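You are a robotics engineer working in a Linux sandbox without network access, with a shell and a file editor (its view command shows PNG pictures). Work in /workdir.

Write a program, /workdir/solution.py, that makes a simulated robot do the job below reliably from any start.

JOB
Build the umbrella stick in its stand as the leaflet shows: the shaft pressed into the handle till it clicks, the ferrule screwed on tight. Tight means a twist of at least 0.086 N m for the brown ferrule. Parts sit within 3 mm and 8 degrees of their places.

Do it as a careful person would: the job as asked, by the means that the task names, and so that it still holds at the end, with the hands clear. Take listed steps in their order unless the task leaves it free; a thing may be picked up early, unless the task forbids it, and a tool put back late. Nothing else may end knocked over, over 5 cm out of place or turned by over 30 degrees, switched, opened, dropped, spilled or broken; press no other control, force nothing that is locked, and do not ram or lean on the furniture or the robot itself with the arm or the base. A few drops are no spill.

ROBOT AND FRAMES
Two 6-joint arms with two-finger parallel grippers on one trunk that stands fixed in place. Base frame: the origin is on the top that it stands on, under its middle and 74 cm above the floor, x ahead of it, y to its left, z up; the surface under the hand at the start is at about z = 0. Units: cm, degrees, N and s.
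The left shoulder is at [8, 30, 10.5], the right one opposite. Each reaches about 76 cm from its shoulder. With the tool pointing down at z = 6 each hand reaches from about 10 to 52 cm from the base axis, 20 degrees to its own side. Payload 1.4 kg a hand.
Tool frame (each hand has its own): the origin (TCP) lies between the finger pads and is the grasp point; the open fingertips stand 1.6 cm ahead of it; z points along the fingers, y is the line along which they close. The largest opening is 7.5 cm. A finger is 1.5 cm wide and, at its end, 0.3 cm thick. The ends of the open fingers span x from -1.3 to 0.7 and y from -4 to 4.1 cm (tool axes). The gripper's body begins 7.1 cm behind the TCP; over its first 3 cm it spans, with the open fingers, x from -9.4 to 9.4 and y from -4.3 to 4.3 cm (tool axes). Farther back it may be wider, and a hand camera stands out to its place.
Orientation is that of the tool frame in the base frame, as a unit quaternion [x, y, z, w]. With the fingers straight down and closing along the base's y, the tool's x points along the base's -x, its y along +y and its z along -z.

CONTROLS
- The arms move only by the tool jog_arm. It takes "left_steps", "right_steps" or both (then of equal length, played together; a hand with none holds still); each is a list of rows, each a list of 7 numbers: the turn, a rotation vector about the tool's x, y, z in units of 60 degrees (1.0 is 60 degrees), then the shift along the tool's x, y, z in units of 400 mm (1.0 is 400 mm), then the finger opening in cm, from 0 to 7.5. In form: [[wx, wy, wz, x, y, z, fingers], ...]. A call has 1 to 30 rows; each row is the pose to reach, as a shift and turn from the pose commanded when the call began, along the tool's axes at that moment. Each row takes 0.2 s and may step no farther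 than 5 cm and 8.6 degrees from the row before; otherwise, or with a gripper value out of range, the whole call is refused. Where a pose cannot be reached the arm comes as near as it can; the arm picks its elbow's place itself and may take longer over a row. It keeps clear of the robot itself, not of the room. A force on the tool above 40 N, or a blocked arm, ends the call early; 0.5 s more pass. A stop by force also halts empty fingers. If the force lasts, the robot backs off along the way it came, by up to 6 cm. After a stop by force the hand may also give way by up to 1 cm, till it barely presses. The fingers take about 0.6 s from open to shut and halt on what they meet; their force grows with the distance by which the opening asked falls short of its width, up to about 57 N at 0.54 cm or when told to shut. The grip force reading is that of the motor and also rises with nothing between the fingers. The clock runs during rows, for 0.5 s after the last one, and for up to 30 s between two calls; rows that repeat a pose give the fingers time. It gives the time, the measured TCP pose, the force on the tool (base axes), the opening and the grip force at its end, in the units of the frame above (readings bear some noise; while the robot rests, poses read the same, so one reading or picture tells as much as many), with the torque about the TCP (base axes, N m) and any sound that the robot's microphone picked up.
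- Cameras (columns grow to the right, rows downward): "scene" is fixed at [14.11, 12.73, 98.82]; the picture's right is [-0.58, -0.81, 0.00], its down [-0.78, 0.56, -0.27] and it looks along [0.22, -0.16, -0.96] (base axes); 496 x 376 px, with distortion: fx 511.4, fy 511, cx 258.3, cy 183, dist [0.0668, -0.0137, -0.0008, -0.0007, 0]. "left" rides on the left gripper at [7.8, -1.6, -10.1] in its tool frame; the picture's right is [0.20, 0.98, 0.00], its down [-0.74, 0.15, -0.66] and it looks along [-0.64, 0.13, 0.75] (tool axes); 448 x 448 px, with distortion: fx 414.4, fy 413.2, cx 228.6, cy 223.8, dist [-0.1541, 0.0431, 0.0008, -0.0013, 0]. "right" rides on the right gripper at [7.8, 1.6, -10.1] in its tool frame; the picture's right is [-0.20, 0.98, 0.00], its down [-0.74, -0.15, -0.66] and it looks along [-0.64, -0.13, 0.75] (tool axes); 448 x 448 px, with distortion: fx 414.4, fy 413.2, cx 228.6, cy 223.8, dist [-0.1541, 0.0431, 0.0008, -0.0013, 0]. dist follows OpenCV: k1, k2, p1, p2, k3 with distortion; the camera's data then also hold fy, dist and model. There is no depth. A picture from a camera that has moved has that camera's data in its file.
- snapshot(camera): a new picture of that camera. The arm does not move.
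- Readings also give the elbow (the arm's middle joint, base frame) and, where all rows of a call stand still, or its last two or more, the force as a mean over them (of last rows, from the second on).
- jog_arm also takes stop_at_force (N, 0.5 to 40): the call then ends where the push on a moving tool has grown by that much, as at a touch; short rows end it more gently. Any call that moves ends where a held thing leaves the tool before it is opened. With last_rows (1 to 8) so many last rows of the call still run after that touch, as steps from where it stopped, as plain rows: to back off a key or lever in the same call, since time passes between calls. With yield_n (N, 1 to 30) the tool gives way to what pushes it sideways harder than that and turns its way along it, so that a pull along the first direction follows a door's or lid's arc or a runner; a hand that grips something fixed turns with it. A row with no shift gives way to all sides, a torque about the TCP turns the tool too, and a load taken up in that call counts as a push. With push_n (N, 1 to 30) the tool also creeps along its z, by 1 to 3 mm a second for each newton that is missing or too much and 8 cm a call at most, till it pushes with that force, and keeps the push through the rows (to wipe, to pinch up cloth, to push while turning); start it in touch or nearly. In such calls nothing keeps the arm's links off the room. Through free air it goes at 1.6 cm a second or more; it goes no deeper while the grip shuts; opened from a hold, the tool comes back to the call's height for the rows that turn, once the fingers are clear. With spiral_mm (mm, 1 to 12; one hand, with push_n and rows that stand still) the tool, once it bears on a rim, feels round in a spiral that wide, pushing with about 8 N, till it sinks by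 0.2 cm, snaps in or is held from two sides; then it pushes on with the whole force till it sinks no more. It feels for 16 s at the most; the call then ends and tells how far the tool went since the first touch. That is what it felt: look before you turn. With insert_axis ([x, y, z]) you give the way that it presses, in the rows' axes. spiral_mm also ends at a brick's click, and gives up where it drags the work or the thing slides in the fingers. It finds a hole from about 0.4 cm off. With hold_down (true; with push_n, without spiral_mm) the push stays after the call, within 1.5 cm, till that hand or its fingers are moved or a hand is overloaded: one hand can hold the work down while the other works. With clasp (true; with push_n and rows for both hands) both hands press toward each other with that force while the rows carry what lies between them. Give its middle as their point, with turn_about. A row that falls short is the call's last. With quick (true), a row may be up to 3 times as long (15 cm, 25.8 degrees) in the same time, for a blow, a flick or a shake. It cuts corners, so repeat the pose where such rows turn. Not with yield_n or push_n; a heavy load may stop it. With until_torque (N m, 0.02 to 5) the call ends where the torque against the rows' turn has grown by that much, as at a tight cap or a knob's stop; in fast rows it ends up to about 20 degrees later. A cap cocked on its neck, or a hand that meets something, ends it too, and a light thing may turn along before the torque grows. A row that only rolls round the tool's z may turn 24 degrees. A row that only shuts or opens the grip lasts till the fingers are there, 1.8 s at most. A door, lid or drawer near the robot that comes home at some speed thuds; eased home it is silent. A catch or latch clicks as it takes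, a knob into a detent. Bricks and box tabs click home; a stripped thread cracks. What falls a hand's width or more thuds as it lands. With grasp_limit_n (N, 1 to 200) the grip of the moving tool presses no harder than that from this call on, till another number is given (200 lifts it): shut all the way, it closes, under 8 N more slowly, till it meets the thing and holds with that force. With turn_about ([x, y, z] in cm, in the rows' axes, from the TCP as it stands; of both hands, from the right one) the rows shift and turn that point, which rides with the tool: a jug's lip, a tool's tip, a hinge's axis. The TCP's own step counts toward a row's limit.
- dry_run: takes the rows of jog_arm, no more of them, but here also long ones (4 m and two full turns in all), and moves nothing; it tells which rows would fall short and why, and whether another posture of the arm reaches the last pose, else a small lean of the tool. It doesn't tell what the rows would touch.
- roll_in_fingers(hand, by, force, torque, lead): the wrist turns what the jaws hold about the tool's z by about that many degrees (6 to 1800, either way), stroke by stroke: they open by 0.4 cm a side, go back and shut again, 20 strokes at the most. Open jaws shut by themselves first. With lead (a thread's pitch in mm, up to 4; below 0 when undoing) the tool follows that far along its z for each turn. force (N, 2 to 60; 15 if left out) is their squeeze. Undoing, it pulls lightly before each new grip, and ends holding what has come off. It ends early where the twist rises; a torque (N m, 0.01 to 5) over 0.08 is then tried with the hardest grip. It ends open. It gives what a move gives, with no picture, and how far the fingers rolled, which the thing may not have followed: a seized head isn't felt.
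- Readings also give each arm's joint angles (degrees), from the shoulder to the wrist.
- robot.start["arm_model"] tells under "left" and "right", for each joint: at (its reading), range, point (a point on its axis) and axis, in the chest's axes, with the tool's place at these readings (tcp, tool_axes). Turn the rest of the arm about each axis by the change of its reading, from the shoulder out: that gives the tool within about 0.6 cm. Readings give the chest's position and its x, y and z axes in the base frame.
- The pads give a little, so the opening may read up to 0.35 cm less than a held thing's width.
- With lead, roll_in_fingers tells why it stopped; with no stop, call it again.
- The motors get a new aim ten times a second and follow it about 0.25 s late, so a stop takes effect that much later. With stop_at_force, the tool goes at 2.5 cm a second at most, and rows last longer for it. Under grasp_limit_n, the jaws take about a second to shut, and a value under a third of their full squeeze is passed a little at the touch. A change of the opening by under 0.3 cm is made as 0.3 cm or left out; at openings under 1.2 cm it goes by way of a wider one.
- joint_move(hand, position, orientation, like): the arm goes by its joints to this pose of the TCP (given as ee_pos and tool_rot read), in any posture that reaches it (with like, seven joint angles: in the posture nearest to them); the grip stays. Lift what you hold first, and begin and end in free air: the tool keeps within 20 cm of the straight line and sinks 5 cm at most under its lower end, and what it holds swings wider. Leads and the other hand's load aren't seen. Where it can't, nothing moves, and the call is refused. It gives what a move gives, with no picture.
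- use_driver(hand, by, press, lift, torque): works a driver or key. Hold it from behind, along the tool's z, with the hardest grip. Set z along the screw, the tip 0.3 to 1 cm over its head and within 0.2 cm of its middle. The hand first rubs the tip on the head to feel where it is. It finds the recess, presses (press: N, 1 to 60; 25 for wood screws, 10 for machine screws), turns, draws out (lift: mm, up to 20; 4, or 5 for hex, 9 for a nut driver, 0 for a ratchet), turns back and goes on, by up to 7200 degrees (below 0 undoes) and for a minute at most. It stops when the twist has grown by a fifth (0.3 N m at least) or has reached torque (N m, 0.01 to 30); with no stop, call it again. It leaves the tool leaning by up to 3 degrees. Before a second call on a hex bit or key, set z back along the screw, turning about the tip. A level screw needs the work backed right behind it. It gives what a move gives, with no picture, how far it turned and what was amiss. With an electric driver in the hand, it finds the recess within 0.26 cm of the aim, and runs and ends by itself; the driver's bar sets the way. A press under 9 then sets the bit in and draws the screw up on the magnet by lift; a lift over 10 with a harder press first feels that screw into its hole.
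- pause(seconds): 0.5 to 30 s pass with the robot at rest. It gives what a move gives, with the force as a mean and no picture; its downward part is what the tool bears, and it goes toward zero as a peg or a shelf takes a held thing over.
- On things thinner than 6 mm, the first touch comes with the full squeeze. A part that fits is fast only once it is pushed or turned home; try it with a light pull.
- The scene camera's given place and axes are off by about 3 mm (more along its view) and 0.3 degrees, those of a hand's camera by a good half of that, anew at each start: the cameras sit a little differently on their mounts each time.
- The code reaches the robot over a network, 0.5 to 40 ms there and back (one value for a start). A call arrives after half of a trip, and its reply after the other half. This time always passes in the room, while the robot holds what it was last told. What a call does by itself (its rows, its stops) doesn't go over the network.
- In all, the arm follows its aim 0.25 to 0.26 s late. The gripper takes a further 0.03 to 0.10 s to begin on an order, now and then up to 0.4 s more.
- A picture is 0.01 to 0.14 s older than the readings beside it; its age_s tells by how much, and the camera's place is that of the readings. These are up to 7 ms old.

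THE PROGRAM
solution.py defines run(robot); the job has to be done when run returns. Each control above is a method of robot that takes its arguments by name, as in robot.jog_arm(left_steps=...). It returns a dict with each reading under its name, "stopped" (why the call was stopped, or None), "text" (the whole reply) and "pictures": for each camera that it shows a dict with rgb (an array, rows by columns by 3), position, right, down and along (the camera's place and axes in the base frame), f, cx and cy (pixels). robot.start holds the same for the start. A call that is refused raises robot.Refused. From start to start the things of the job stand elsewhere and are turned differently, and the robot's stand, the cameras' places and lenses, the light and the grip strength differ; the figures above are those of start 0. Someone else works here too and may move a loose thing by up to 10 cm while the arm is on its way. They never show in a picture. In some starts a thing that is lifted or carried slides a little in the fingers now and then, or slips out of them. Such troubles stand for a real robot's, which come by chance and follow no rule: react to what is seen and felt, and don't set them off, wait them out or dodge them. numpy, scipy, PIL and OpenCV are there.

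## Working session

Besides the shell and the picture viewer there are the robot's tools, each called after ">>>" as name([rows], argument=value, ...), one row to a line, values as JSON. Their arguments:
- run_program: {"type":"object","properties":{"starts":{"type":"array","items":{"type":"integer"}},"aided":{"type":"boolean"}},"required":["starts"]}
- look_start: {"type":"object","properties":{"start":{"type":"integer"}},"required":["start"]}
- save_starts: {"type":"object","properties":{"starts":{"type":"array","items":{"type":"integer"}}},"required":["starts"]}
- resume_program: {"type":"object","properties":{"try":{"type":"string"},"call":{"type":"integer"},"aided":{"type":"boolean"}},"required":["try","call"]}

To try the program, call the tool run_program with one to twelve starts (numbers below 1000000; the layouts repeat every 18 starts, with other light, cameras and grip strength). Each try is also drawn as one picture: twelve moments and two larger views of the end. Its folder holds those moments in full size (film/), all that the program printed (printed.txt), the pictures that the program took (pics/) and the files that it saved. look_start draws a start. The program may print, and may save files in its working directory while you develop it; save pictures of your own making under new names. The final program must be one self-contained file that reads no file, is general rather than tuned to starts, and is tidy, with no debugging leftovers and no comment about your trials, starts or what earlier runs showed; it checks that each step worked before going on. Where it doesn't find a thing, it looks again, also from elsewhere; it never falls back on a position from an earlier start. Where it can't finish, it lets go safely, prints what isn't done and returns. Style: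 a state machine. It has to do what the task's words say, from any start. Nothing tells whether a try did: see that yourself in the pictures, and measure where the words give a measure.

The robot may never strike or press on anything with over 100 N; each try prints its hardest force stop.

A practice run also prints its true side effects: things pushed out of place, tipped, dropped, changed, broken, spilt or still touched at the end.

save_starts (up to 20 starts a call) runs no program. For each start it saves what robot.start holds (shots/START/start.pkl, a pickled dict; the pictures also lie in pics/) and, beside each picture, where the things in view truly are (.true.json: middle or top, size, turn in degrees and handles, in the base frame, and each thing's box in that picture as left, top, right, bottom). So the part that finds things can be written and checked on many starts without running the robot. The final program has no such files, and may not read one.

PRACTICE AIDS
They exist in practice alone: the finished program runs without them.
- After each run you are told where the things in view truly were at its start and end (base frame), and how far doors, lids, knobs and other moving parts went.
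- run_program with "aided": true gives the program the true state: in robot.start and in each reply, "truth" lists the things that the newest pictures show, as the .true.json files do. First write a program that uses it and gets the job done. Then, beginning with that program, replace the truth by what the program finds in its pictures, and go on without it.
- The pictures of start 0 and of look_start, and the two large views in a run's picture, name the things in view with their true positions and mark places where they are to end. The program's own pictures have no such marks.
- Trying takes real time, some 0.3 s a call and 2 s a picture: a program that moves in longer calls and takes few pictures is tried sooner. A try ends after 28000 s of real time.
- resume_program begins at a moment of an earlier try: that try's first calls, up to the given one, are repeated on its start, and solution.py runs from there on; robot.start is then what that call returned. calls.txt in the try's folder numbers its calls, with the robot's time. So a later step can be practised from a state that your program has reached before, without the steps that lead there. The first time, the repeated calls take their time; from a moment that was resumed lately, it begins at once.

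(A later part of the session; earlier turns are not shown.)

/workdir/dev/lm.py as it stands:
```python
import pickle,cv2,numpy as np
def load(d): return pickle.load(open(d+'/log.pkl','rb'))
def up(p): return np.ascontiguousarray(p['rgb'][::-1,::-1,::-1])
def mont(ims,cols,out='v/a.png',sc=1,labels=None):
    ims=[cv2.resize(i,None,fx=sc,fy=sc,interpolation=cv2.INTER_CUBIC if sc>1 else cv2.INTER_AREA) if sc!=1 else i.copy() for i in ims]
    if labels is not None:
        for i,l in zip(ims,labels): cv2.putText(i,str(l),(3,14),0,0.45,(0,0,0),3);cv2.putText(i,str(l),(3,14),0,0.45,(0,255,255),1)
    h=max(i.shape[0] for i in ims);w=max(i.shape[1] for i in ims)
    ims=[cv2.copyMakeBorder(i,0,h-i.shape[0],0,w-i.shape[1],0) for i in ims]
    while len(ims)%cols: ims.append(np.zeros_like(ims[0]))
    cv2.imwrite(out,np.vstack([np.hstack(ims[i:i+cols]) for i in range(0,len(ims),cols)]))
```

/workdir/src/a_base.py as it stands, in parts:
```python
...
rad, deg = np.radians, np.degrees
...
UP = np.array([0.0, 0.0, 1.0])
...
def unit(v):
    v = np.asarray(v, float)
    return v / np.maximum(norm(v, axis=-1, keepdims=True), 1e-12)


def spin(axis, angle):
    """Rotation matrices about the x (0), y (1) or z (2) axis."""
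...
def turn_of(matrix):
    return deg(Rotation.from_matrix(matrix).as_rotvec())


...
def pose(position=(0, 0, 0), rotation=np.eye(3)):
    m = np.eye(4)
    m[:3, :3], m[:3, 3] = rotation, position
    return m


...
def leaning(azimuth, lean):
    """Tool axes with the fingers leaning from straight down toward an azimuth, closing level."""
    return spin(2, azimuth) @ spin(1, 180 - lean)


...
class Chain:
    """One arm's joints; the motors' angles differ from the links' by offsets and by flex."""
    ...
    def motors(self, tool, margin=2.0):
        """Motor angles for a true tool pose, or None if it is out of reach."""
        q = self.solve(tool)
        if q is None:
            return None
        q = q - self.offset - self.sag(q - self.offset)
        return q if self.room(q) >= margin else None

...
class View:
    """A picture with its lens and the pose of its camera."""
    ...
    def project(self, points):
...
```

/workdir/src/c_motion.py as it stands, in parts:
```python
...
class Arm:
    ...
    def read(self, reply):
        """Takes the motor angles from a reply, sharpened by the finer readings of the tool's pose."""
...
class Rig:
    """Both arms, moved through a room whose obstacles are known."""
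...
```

>>> run_program(starts=[1,2], aided=true)

```text
start 1: the program ran to its end; ended at 326 s after 207 calls; force stops 0; side effects: none; picture: runs/009_start1/film.png
truly, at the start (base frame, cm): square blue handle middle [46.9, -0.4, 2.8], turned 97.0 degrees; yellow tip cup middle [49.1, 9.6, 0.9], turned -48.0 degrees; buffer spring middle [43.8, 7.6, 1.3], turned 91.0 degrees; slim runner middle [47.4, -8.3, 2.2], turned 112.0 degrees; white stop sleeve middle [25.6, -3.3, 1.1], turned 94.0 degrees; top notch middle [25.1, 1.6, 0.7], turned 119.0 degrees; green felt washer middle [37.4, -11.1, 2.1], turned -96.0 degrees; red rosette middle [22.2, 23.8, 2.1], turned -84.0 degrees; silver top cap middle [23.9, -15.7, 2.3], turned -96.0 degrees; short shaft middle [35.1, 25.2, 9.7], turned -84.0 degrees; brown ferrule middle [46.1, -14.0, 1.9], turned -28.0 degrees; red upper shell middle [40.8, -31.0, 1.8], turned -90.0 degrees; teal upper shell middle [40.8, -25.5, 1.8], turned -90.0 degrees; yellow upper shell middle [40.8, -36.5, 1.8], turned -90.0 degrees; shell board middle [35.0, -31.0, 0.5], turned -90.0 degrees; teal lower shell middle [29.6, -31.0, 1.7], turned -90.0 degrees
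truly, at the end (base frame, cm): square blue handle middle [46.9, -0.4, 2.8], turned 97.0 degrees; yellow tip cup middle [49.1, 9.6, 0.9], turned -48.0 degrees; buffer spring middle [43.8, 7.6, 1.3], turned 91.0 degrees; slim runner middle [47.4, -8.3, 2.2], turned 112.0 degrees; white stop sleeve middle [25.6, -3.3, 1.1], turned 94.0 degrees; top notch middle [16.4, 3.9, 0.7], turned 136.0 degrees; green felt washer middle [37.4, -11.1, 2.1], turned -96.0 degrees; red rosette middle [22.2, 23.8, 2.1], turned -84.0 degrees; silver top cap middle [23.9, -15.7, 2.3], turned -96.0 degrees; short shaft middle [35.1, 25.2, 9.7], turned -84.0 degrees; brown ferrule middle [46.1, -14.0, 1.9], turned -28.0 degrees; red lower shell middle [29.6, -36.5, 1.7], turned -90.0 degrees; teal lower shell middle [29.6, -31.0, 1.7], turned -90.0 degrees; yellow lower shell middle [29.6, -25.5, 1.7], turned -90.0 degrees; shell board middle [35.0, -31.0, 0.5], turned -90.0 degrees; yellow upper shell middle [40.8, -36.5, 1.8], turned -90.0 degrees

start 2: the program ran to its end; ended at 352 s after 232 calls; force stops 0; side effects: none; picture: runs/009_start2/film.png
truly, at the start (base frame, cm): square blue handle middle [43.3, 13.5, 2.8], turned -150.0 degrees; yellow tip cup middle [46.5, 2.2, 0.9], turned 35.0 degrees; buffer spring middle [45.9, 8.2, 1.3], turned 180.0 degrees; slim runner middle [22.1, -11.7, 2.2], turned 56.0 degrees; white stop sleeve middle [50.0, -20.1, 1.1], turned 60.0 degrees; top notch middle [20.3, 15.9, 1.6], turned 35.0 degrees; green felt washer middle [41.5, -7.5, 2.1], turned -90.0 degrees; red rosette middle [20.9, 22.2, 2.1], turned -96.0 degrees; silver top cap middle [28.5, -13.5, 2.3], turned -90.0 degrees; short shaft middle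 [33.9, 20.9, 9.7], turned -96.0 degrees; brown ferrule middle [21.9, 4.5, 1.9], turned -13.0 degrees; red upper shell middle [40.8, -31.0, 1.8], turned -90.0 degrees; teal upper shell middle [40.8, -25.5, 1.8], turned -90.0 degrees; yellow upper shell middle [40.8, -36.5, 1.8], turned -90.0 degrees; shell board middle [35.0, -31.0, 0.5], turned -90.0 degrees; teal lower shell middle [29.6, -31.0, 1.7], turned -90.0 degrees
truly, at the end (base frame, cm): square blue handle middle [43.3, 13.5, 2.8], turned -150.0 degrees; yellow tip cup middle [46.5, 2.2, 0.9], turned 35.0 degrees; buffer spring middle [45.9, 8.2, 1.3], turned 180.0 degrees; slim runner middle [22.1, -11.7, 2.2], turned 56.0 degrees; white stop sleeve middle [50.0, -20.1, 1.1], turned 60.0 degrees; top notch middle [20.3, 15.9, 1.6], turned 35.0 degrees; green felt washer middle [41.5, -7.5, 2.1], turned -90.0 degrees; red rosette middle [20.9, 22.2, 2.1], turned -96.0 degrees; silver top cap middle [28.5, -13.5, 2.3], turned -90.0 degrees; short shaft middle [33.9, 20.9, 9.7], turned -96.0 degrees; brown ferrule middle [21.9, 4.5, 1.9], turned -13.0 degrees; peg board middle [27.1, 18.6, 2.0], turned -96.0 degrees; red lower shell middle [29.6, -36.5, 1.7], turned -90.0 degrees; teal lower shell middle [29.6, -31.0, 1.7], turned -90.0 degrees; yellow lower shell middle [29.6, -25.5, 1.7], turned -90.0 degrees; shell board middle [35.0, -31.0, 0.5], turned -90.0 degrees
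```

```bash
cd /workdir; cat runs/009_start1/log.txt; cat runs/009_start2/log.txt | tail -32; ls -la runs/009_start1
cat > dev/env.py <<'E'
import pickle,json,sys,os,glob,time
import numpy as np,cv2
sys.path.insert(0,'/workdir/dev')
from lm import mont
def source(names=None):
    fs=sorted(glob.glob('/workdir/src/*.py'))
    return [f for f in fs if 'y_debug' not in f and 'z_' not in f]
G=globals()
for f in source(): exec(compile(open(f).read(),f,'exec'),G)
Rig.log=lambda self,*a:print(*a)
Rig.note=lambda *a:None
Rig.keep=lambda *a:None
np.set_printoptions(precision=2,suppress=True,linewidth=170)
def load_run(d):
    d=glob.glob(f'/workdir/runs/{d}*')[0] if not d.startswith('/') else d
    start,V,extra=pickle.load(open(d+'/views.pkl','rb'));out=[]
    for i,r in enumerate(V):
        v=View(dict(r['pic'],rgb=cv2.imdecode(r['jpg'],1)));v.given=v.pose.copy();v.pose=r['pose'].copy();v.tag=r['tag'];v.hand=r['hand'];v.arms=r['arms'];v.index=i;v.call=r['call'];v.rec=r
        if v.hand: v.opening=r['arms'][v.hand]['opening'];v.motors=r['arms'][v.hand]['q'];v.slack=r['arms'][v.hand]['slack']
        out.append(v)
    return start,out,extra
def show(v): return np.ascontiguousarray(v.rgb[::-1,::-1,::-1] if v.hand else v.rgb[...,::-1])
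E
python3 - <<'E'
import sys;sys.path.insert(0,'dev')
from env import *
s,V,T=load_run('009_start1')
W=[v for v in V if v.tag not in('cal','')]
mont([show(v) for v in W],6,'v/a.png',.7,[f'{v.index} {v.tag}' for v in W])
E
```

```text
[41 73s] 16 120 6326 5.732512474060059 [array([ 1.24,  0.4 , -0.14, -2.1 ,  0.87,  2.63]), array([-0.8 ,  0.24,  0.19,  0.4 ,  1.02,  2.56])] [array([[-0.15, -0.82, -1.03, -1.11, -0.48, -0.59],
       [ 0.43,  0.99,  0.85,  0.97,  0.71,  0.72]]), array([[-0.15, -0.74, -0.87, -0.89, -0.57, -0.67],
       [ 0.34,  0.92,  0.65,  0.76,  0.8 ,  0.76]])]
[52 94s] settle 7 0.3
[54 96s] settle 2 0.9
[63 111s] settle 4 0.5
[72 119s] settle 9 0.6
[74 125s] REPLY None ["left hand out of reach, approached as far as the arm can: row 12 (row 12: the arm would meet the robot's body; short by 1.1 cm and 1.0 degrees)"]
[87 152s] settle 12 38.1
[87 152s] settle 0 0.6
[95 170s] [[-0.61 -1.99 -0.27 -1.52 -0.42 -0.42]
 [ 0.05  0.28  1.98  1.53  0.84  1.05]] [[0.83 2.01 1.62 1.3  0.9  1.05]
 [0.35 1.45 1.56 1.58 0.9  1.05]]
[102 182s] settle 3 0.9
[107 186s] settle 5 0.8
[120 204s] settle 8 0.9
[126 210s] settle 6 0.7
[140 228s] settle 9 0.9
[144 232s] settle 4 0.7
[156 250s] settle 7 0.5
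[160 254s] settle 4 0.9
[172 272s] settle 7 0.5
[173 273s] settle 1 0.3
[178 281s] settle 2 0.7
[181 284s] settle 3 0.5
[193 303s] settle 1 0.6
[199 309s] settle 6 0.7
[207 326s] [[-0.3  -0.95 -0.88 -0.86 -0.53 -0.51]
 [ 0.42  1.14  0.81  0.66  0.84  0.84]] [[0.99 1.55 1.42 0.98 0.9  1.05]
 [0.99 1.41 1.   1.24 0.9  1.05]]
[116 207s] REPLY None ['left hand out of reach, approached as far as the arm can: row 1 (row 1: joint 4 at its end (1 is at the shoulder); short by 2.4 cm and 7.0 degrees)']
[116 207s] [[-1.98 -2.   -0.97 -1.67 -0.99 -0.96]
 [ 0.32  1.47  2.    0.41  0.95  1.48]] [[0.43 1.69 0.6  1.1  0.9  1.05]
 [0.43 1.07 1.   0.64 0.9  1.05]]
[132 228s] settle 12 2.2
[134 230s] settle 2 0.7
[141 241s] settle 2 1.0
[145 245s] settle 4 1.0
[162 268s] settle 12 0.6
[166 272s] settle 4 0.3
[183 292s] settle 12 1.3
[188 297s] settle 5 0.8
[194 305s] settle 3 0.7
[195 306s] settle 1 0.9
[201 315s] REPLY None ['right hand out of reach, approached as far as the arm can: row 1 (row 1: the arm would meet the other arm; short by 2.3 cm and 4.0 degrees)']
[202 316s] REPLY None ['right hand out of reach, approached as far as the arm can: row 1 (row 1: the arm would meet the other arm; short by 1.4 cm and 2.0 degrees)']
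[203 317s] REPLY None ['right hand out of reach, approached as far as the arm can: row 1 (row 1: the arm would meet the other arm; short by 1.6 cm and 2.0 degrees)']
[204 317s] REPLY None ['right hand out of reach, approached as far as the arm can: row 1 (row 1: the arm would meet the other arm; short by 1.6 cm and 2.0 degrees)']
[205 318s] REPLY None ['right hand out of reach, approached as far as the arm can: row 1 (row 1: the arm would meet the other arm; short by 1.8 cm and 2.0 degrees)']
[206 319s] REPLY None ['right hand out of reach, approached as far as the arm can: row 1 (row 1: the arm would meet the other arm; short by 2.0 cm and 2.0 degrees)']
[207 320s] REPLY None ['right hand out of reach, approached as far as the arm can: row 1 (row 1: the arm would meet the other arm; short by 2.0 cm and 2.0 degrees)']
[208 320s] REPLY None ['right hand out of reach, approached as far as the arm can: row 1 (row 1: the arm would meet the other arm; short by 2.1 cm and 2.0 degrees)']
[209 321s] REPLY None ['right hand out of reach, approached as far as the arm can: row 1 (row 1: the arm would meet the other arm; short by 2.1 cm and 2.0 degrees)']
[210 322s] REPLY None ['right hand out of reach, approached as far as the arm can: row 1 (row 1: the arm would meet the other arm; short by 2.1 cm and 2.0 degrees)']
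[211 322s] REPLY None ['right hand out of reach, approached as far as the arm can: row 1 (row 1: the arm would meet the other arm; short by 2.1 cm and 2.0 degrees)']
[212 323s] REPLY None ['right hand out of reach, approached as far as the arm can: row 1 (row 1: the arm would meet the other arm; short by 2.1 cm and 2.0 degrees)']
[212 323s] settle 12 12.1
[224 334s] settle 12 10.4
[226 342s] REPLY None ['right hand out of reach, approached as far as the arm can: row 17 (row 17: the arm would meet the other arm; short by 0.5 cm and 2.0 degrees)']
[232 352s] [[-0.08 -0.72 -1.37 -0.41 -0.31 -0.2 ]
 [ 0.58  1.31  0.24  1.18  0.5   0.98]] [[0.99 1.29 2.16 2.34 0.9  1.05]
 [0.57 2.21 1.28 1.86 0.9  1.05]]
total 15476
drwxr-xr-x  4 agent agent     4096 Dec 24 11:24 .
drwxr-xr-x 15 agent agent     4096 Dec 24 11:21 ..
-rw-r--r--  1 agent agent     4024 Jan  1  1970 calls.txt
drwxr-xr-x  2 agent agent     4096 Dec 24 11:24 film
-rw-r--r--  1 agent agent  1364616 Jan  1  1970 film.png
-rw-r--r--  1 agent agent     1307 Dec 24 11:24 log.txt
drwxr-xr-x  2 agent agent     4096 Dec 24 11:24 pics
-rw-r--r--  1 agent agent        0 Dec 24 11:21 printed.txt
-rw-r--r--  1 agent agent    33517 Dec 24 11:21 solution.py
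-rw-r--r--  1 agent agent 14415008 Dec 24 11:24 views.pkl
```

View /workdir/v/a.png

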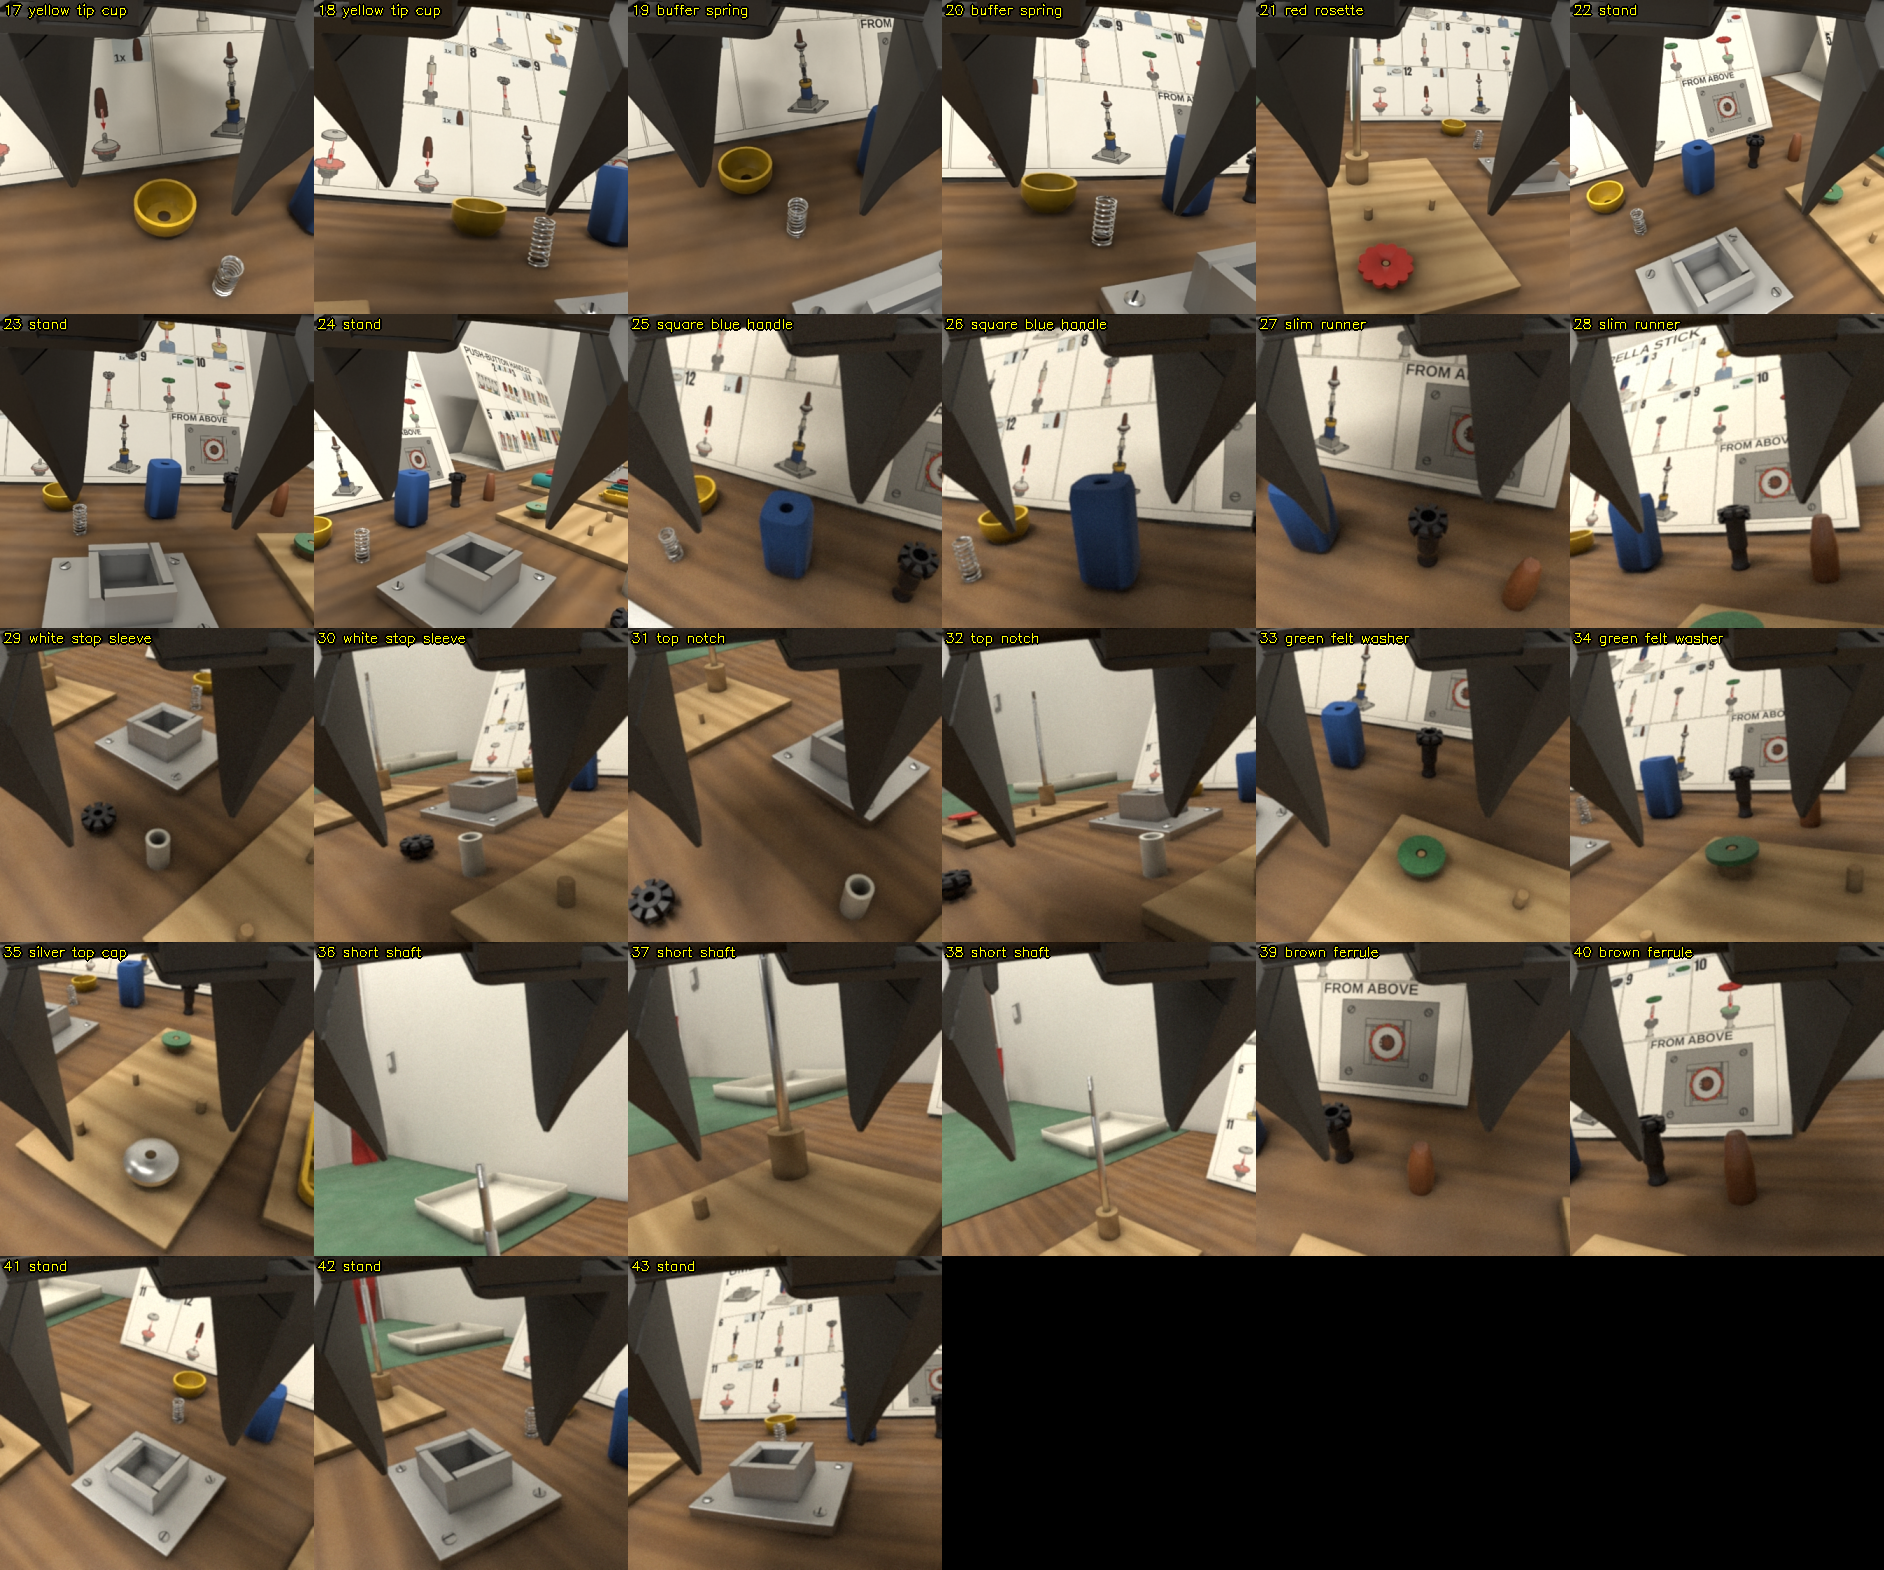

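```bash
cd /workdir; head -20 runs/009_start2/log.txt; cat >> dev/env.py <<'E'
def section(v,c,half=2.2,z0=-.5,z1=6,ppc=70,grid=True):
    """picture resampled on the vertical plane through c facing the camera"""
    c=np.array(c,float);d=unit(np.r_[(c-v.eye)[:2],0]);r=np.cross(d,UP)
    U,Z=np.meshgrid(np.arange(-half,half,1/ppc),np.arange(z1,z0,-1/ppc))
    P=np.r_[c[:2],0]+U[...,None]*r+Z[...,None]*UP;px=v.project(P).astype(np.float32)
    im=cv2.remap(v.rgb[...,::-1].copy(),px[...,0],px[...,1],cv2.INTER_LANCZOS4)
    im=(255*(im/255.)**.65).astype(np.uint8)
    if grid:
        for z in np.arange(np.ceil(z0*2)/2,z1,.5):
            y=int((z1-z)*ppc)
            for u in np.arange(np.ceil(-half*2)/2,half,.5): cv2.circle(im,(int((u+half)*ppc),y),1,(255,255,0),-1)
            if z%1==0: cv2.putText(im,'%d'%z,(0,y+4),0,.4,(255,255,0),1)
    return im
E
python3 - <<'E'
import sys;sys.path.insert(0,'dev')
from env import *
s,V,T=load_run('009_start1')
ims=[];L=[]
for i in (17,18,20,25,26,27,28,29,30,39,40):
    v=V[i];c=T[v.tag]['centre'];ims.append(section(v,c,2.3,-1,6.5,62));L.append(f'{i} el {deg(np.arcsin(unit(v.eye-c)[2])):.0f}')
mont(ims,6,'v/a.png',1,L)
E
```

```text
[41 73s] 16 120 5876 4.754312038421631 [array([ 0.87,  0.63, -1.03, -0.67,  0.19,  0.59]), array([-1.11,  0.15, -0.08,  1.03, -0.62, -2.67])] [array([[-0.33, -0.97, -0.96, -0.94, -0.72, -0.65],
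       [ 0.33,  0.91,  0.73,  0.8 ,  0.67,  0.66]]), array([[-0.37, -0.87, -0.86, -1.04, -0.78, -0.65],
       [ 0.38,  0.89,  0.83,  0.81,  0.85,  0.79]])]
[46 86s] settle 1 0.7
[55 95s] settle 9 0.5
[63 106s] settle 5 0.6
[70 112s] settle 7 0.7
[81 129s] settle 8 0.6
[81 129s] settle 0 0.6
[83 134s] REPLY None ["left hand out of reach, approached as far as the arm can: row 6 (row 6: the arm would meet the robot's body; short by 1.3 cm and 3.0 degrees)"]
[96 168s] settle 12 31.8
[108 200s] settle 12 31.7
[110 204s] REPLY None ['left hand out of reach, approached as far as the arm can: row 1 (row 1: joint 4 at its end (1 is at the shoulder); short by 0.9 cm and 1.0 degrees)']
[112 205s] REPLY None ['left hand out of reach, approached as far as the arm can: row 1 (row 1: joint 4 at its end (1 is at the shoulder); short by 4.4 cm and 4.0 degrees)']
[114 206s] REPLY None ['left hand out of reach, approached as far as the arm can: row 1 (row 1: joint 4 at its end (1 is at the shoulder); short by 3.0 cm and 7.0 degrees)']
[116 207s] REPLY None ['left hand out of reach, approached as far as the arm can: row 1 (row 1: joint 4 at its end (1 is at the shoulder); short by 2.4 cm and 7.0 degrees)']
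[116 207s] [[-1.98 -2.   -0.97 -1.67 -0.99 -0.96]
 [ 0.32  1.47  2.    0.41  0.95  1.48]] [[0.43 1.69 0.6  1.1  0.9  1.05]
 [0.43 1.07 1.   0.64 0.9  1.05]]
[132 228s] settle 12 2.2
```

View /workdir/v/a.png

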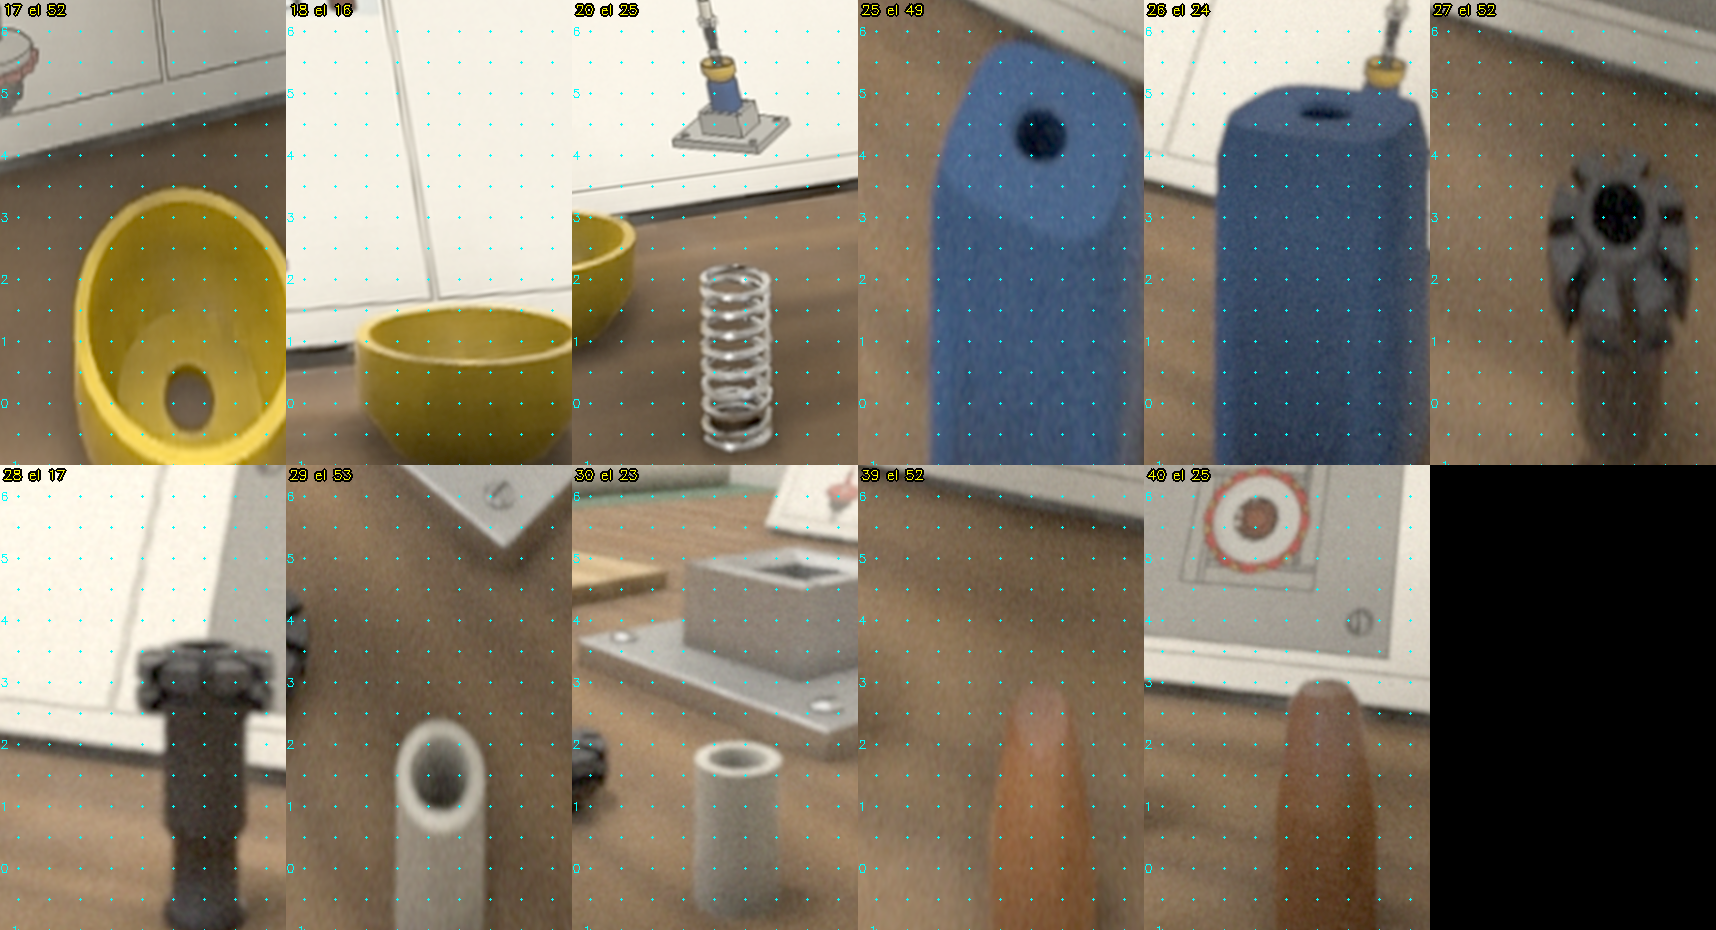

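```bash
cd /workdir; cat dev/cal_test.py; cat dev/fit.py; python3 - <<'E'
import sys;sys.path.insert(0,'dev')
from env import *
s,V,T=load_run('009_start1')
for i in (0,1,2,9,17,26,30):
    v=V[i]
    if not v.hand: continue
    a=v.arms[v.hand];print(i,v.hand,v.eye,v.given[:3,3],turn_of(v.pose[:3,:3]@v.given[:3,:3].T),a['mount'][:3,3],a['q'],a['offset'])
print(s['chest position'],s['arm_model']['right']['point'][0])
E
```

```text
exec(open('src/a_base.py').read())
import sys;sys.path.insert(0,'dev')
from lm import *
np.set_printoptions(precision=2,suppress=True,linewidth=170)
class A: pass
def mk(st,L):
    arms={}
    for h in('right','left'):
        a=A();a.hand=h;a.chain=Chain(h,st);arms[h]=a
        M=[inverse(a.chain.frames(l['q'])[0])@View(l['pic']).pose for l in L if l['h']==h]
        a.mount=pose(np.mean([m[:3,3] for m in M],0),Rotation.from_matrix([m[:3,:3] for m in M]).mean().as_matrix())
    V=[]
    for l in L:
        v=View(l['pic']);v.arm=arms[l['h']];v.q=l['q'];v.slack=-PLAY*np.tanh((l['qc']-l['q'])/.2);v.l=l;V.append(v)
    return arms,V
def place(v,extra=0):
    v.links=v.arm.chain.links(v.q)+v.slack+extra;v.pose=v.arm.chain.frames(v.links)[0]@v.arm.mount
def matches(V):
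    sift=cv2.SIFT_create(900,contrastThreshold=0.02,enable_precise_upscale=True);F=[]
    fm={h:cv2.dilate((np.median([v.rgb.max(2) for v in V if v.arm.hand==h],0)<75).astype(np.uint8),np.ones((15,15))) for h in('right','left')}
    for v in V:
        k,d=sift.detectAndCompute(cv2.cvtColor(v.rgb,cv2.COLOR_RGB2GRAY),1-fm[v.arm.hand]);F.append((v.rays([a.pt for a in k]),d))
    out=[]
    for i,j in itertools.combinations(range(len(V)),2):
        m=[(a.queryIdx,a.trainIdx) for a,b in cv2.BFMatcher().knnMatch(F[i][1],F[j][1],k=2) if a.distance<.7*b.distance]
        if len(m)<15: continue
        m=np.array(m);a,b=F[i][0][m[:,0]],F[j][0][m[:,1]]
        ok=cv2.findEssentialMat(a[:,:2]/a[:,2:],b[:,:2]/b[:,2:],np.eye(3),cv2.RANSAC,.999,1/414)[1][:,0]>0
        if ok.sum()>=12: out.append((i,j,a[ok],b[ok]))
    return out
def calib(arms,V,M,ms=.17):
    H=list(arms.values());n=24+6*len(V);x=np.zeros(n);m0=[a.mount.copy() for a in H]
    sig=np.r_[np.tile([4]*6+[ms]*3+[.17]*3,2),np.tile(PLAY*.5+.01,len(V))]
    for it in range(16):
        for k,a in enumerate(H):
            y=x[12*k:];a.chain.offset=y[:6].copy();a.mount=moved(m0[k],y[6:9],turn(y[9:12]))
        T=np.zeros((len(V),6,n))
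        for i,v in enumerate(V):
            place(v,x[24+6*i:30+6*i]);k=12*H.index(v.arm);R=v.pose[:3,:3]@v.arm.mount[:3,:3].T
            T[i,:,k:k+6]=T[i,:,24+6*i:30+6*i]=v.arm.chain.twists(v.links,v.eye);T[i,:3,k+6:k+9]=T[i,3:,k+9:k+12]=R
        Hs=np.diag(sig**-2.);g=x/sig**2;E=[]
        for i,j,a,b in M:
            a=a@V[i].pose[:3,:3].T;b=b@V[j].pose[:3,:3].T;B=V[j].eye-V[i].eye;m=np.cross(a,b)
            ga,gb=np.cross(a,np.cross(b,B)),np.cross(b,np.cross(B,a));s=414/np.sqrt((ga**2+gb**2).sum(1));r=m@B*s
            J=np.c_[-m,rad(ga),m,rad(gb)]*s[:,None];w=1/(1+(r/max(.5,40*.6**it))**2);J2=np.vstack([T[i],T[j]])
            Hs+=J2.T@(J.T@(J*w[:,None]))@J2;g+=J2.T@(J.T@(r*w));E.append(r)
        x-=np.linalg.solve(Hs,g)
    Z=[]
    for i,j,a,b in M:
        a=a@V[i].pose[:3,:3].T;b=b@V[j].pose[:3,:3].T;B=V[j].eye-V[i].eye;m=np.cross(a,b)
        t=(np.cross(B,b)*m).sum(1)/(m*m).sum(1);X=V[i].eye+a*t[:,None];Z+=list(X[(abs(X[:,2])<.7)&(X[:,0]<52)&(norm(m,axis=1)>.2),2])
    print('res',np.median(abs(np.concatenate(E))).round(2),len(np.concatenate(E)),'table',len(Z),np.percentile(Z,[25,50,75]) if Z else '',x[:12],x[12:24],np.sqrt(np.diag(np.linalg.inv(Hs)))[:12],sep=' ')
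if __name__=='__main__':
  for d in ('runs/007_start1','runs/007_start19','runs/007_start37'):
    st,L=load(d);Lc=[l for l in L if l['tag']=='cal'];res=[]
    for sub in (Lc[::3],Lc[1::3],Lc):
        t=time.time();arms,V=mk(st,sub);M=matches(V);calib(arms,V,M)
        res.append(arms)
    for h in arms:
        q=arms[h].chain.motors(pose([34,2,22],leaning(45*arms[h].chain.side,36)));P=[a[h].chain.tool(q)@a[h].mount for a in res]
        print(h,[np.r_[p[:3,3]-P[2][:3,3],turn_of(p[:3,:3]@P[2][:3,:3].T)] for p in P[:2]])
    pickle.dump({h:(a.chain.offset,a.mount) for h,a in arms.items()},open(d+'/cal.pkl','wb'))
import sys;sys.path.insert(0,'dev')
from kin1 import *
from scipy.optimize import least_squares
np.set_printoptions(precision=2,suppress=True,linewidth=170)
def grav(k,q):
    p,R,P,A=k.fk(q,True)
    cm=[(1.3,(P[1]+P[2])/2,1),(1.0,(P[2]+P[3])/2,2),(.45,P[3]*.4+P[4]*.6,3),(.4,P[4],4),(.6,P[4]+R[:,2]*7,5)]
    return np.array([sum(m*A[j]@np.cross(c-P[j],[0,0,-.0981]) for m,c,i in cm if i>=j) for j in range(6)])
def fit(d,use):
    out,X=pickle.load(open(d+'/ba.pkl','rb'));H=('right','left');KK={h:Kin(h) for h in H}
    mount={h:(np.mean([o['Rt'].T@(o['C0']-o['p']) for o in out if o['h']==h],0),Rot.from_matrix([o['Rt'].T@o['R0'] for o in out if o['h']==h]).mean().as_matrix()) for h in H}
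    for o in out: o['g']=grav(KK[o['h']],o['q'])
    NP=30
    def res(x,raw=False):
        G=rotv(rad(x[3:6]));r=[]
        for o in out:
            y=x[7+NP*H.index(o['h']):][:NP];k=KK[o['h']]
            q=o['q']+y[:6]+y[6:12]*o['g']+y[12:18]*np.tanh((o['qc']-o['q'])/.2)
            p,R=k.fk(q);mp,mR=mount[o['h']];c=p+R@(mp+y[18:21]);Rc=R@rotv(rad(y[21:24]))@mR
            B=rotv(rad(y[27:30]));c=B@(c-k.base)+k.base+y[24:27];Rc=B@Rc
            C=G@(o['C']-[35,0,15])*(1+x[6]/100)+[35,0,15]+x[:3]
            r.append(np.r_[R.T@(C-c),R.T@deg(logr(G@o['R']@Rc.T))])
        r=np.array(r)
        if raw: return r
        s=np.r_[[5]*6,[2 if 'g' in use else 1e-4]*6,[1 if 'b' in use else 1e-4]*6,([1]*3+[3]*3) if 'm' in use else [.17]*6,[.5 if 'B' in use else 1e-4]*6]
        return np.r_[(r/[.05,.05,.05,.1,.1,.1]).ravel(),x[7:]/np.tile(s,2)]
    x=least_squares(res,np.zeros(7+2*NP),max_nfev=8).x;r=res(x,True)
    print(d,use,'gauge',x[:7],'res',r.std(0))
    for i,h in enumerate(H):
        y=x[7+NP*i:][:NP];print('  ',h,'off',y[:6],*(['g',y[6:12]] if 'g' in use else []),*(['b',y[12:18]] if 'b' in use else []),'m',y[18:24],*(['B',y[24:]] if 'B' in use else []))
    return r
if __name__=='__main__':
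  for u in ('','g','gb','gbm','gbmB'): fit('runs/007_start1',u)
  for d in ('runs/007_start19','runs/007_start37'): fit(d,'gb')
1 left [18.82 25.91 29.6 ] [18.94 25.83 29.78] [0.31 0.8  0.35] [  7.82  -1.7  -10.09] [ 17.6  -20.3   92.62  68.89  78.7  -13.71] [0. 0. 0. 0. 0. 0.]
2 left [27.53 18.66 27.48] [27.66 18.67 27.77] [ 0.36  1.04 -0.26] [  7.82  -1.7  -10.09] [15.91 -8.38 92.1  47.49 79.27  9.99] [0. 0. 0. 0. 0. 0.]
9 right [ 19.1  -25.76  29.5 ] [ 19.22 -25.68  29.68] [-0.31  0.8  -0.35] [ 7.84  1.65 -9.94] [ 17.81 -19.84  92.3   68.75  79.09 -13.32] [0. 0. 0. 0. 0. 0.]
17 left [38.65 12.4  14.81] [38.42 13.64 15.77] [ 0.26 -0.99  1.75] [  7.69  -1.59 -10.08] [24.63 49.24 47.23 77.41 89.   -2.23] [ 1.24  0.4  -0.14 -2.1   0.87  2.63]
26 right [34.74 -7.2   9.09] [34.87 -6.77  9.54] [-0.56  2.24 -3.58] [  7.63   1.5  -10.04] [36.93 27.17 89.99 26.61 89.4  -2.31] [-0.8   0.24  0.19  0.4   1.02  2.56]
30 right [ 15.15 -14.77   7.81] [ 15.4  -14.44   7.95] [-0.9   1.96 -3.64] [  7.63   1.5  -10.04] [ 55.14 -15.44 140.88  14.41  89.88  -2.2 ] [-0.8   0.24  0.19  0.4   1.02  2.56]
[0.01, 0.01, 10.51] [6.0, -30.0, -4.09]
```

```bash
cd /workdir; python3 - <<'E'
import sys;sys.path.insert(0,'dev')
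from env import *
s,V,T=load_run('009_start1')
def crop(v,x,y,h,sc):
    im=show(v);im=cv2.copyMakeBorder(im,200,200,200,200,0)[y+200-h:y+200+h,x+200-h:x+200+h];return cv2.resize((255*(im/255.)**.8).astype(np.uint8),None,fx=sc,fy=sc,interpolation=cv2.INTER_CUBIC)
ims=[crop(V[22],200,375,115,2),crop(V[41],215,335,115,2),crop(V[42],230,330,115,2),crop(V[23],185,385,115,2),crop(V[36],245,385,77,3),crop(V[37],225,280,77,3),crop(V[21],85,380,58,4),crop(V[35],215,315,58,4),crop(V[34],230,325,58,4),crop(V[30],165,315,58,4),crop(V[29],165,285,58,4),crop(V[20],320,115,77,3)]
mont(ims,4,'v/a.png')
for n in range(18):
    t={a['name']:a for a in json.load(open(f'shots/{n}/pics/000_scene.true.json'))['things']}
    o=[]
    for a,b in(('green felt washer','silver top cap'),('short shaft','red rosette')):
        if a in t and b in t: o.append((spin(2,-t[a]['yaw']-90)@(np.array(t[a]['centre'])-t[b]['centre']))[:2].round(1))
    print(n,*o,end=' | ')
ch=Chain('right',s)
for r in (33,37,41,45):
  print(r,[min([l for l in range(0,60) if ch.motors(pose([6+r,-30,z],leaning(0,l)),1) is not None]) for z in (18,20,22,24,26)])
print(ch.low,ch.high)
E
```

```text
0 [12.9  6.1] [13. -0.] | 1 [12.9  6. ] [13.  0.] | 2 [13.  6.] [13.1  0.1] | 3 [13.  6.] [13.  0.] | 4 [13.  6.] [12.9 -0.1] | 5 [13.  6.] [13.   0.1] | 6 [13.   5.9] [12.9  0. ] | 7 [13.  6.] [13.   0.1] | 8 [13.   5.9] [13. -0.] | 9 [13.   6.1] [13.  -0.1] | 10 [13.   6.1] [13.  -0.1] | 11 [13.   6.2] [13.  -0.1] | 12 [12.9  6.1] [13.1  0.1] | 13 [13.   5.9] [13.  0.] | 14 [13.   6.1] [13.  -0.1] | 15 [12.9  6. ] [12.9 -0.1] | 16 [13.   5.9] [13. -0.] | 17 [13.1  5.9] [13.   0.1] | 33 [6, 10, 14, 18, 22]
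37 [9, 13, 17, 20, 24]
41 [13, 17, 20, 24, 27]
45 [18, 22, 25, 28, 32]
[-148.  -88.    2.  -88.    2. -118.] [173. 118. 175.  88. 178. 118.]
```

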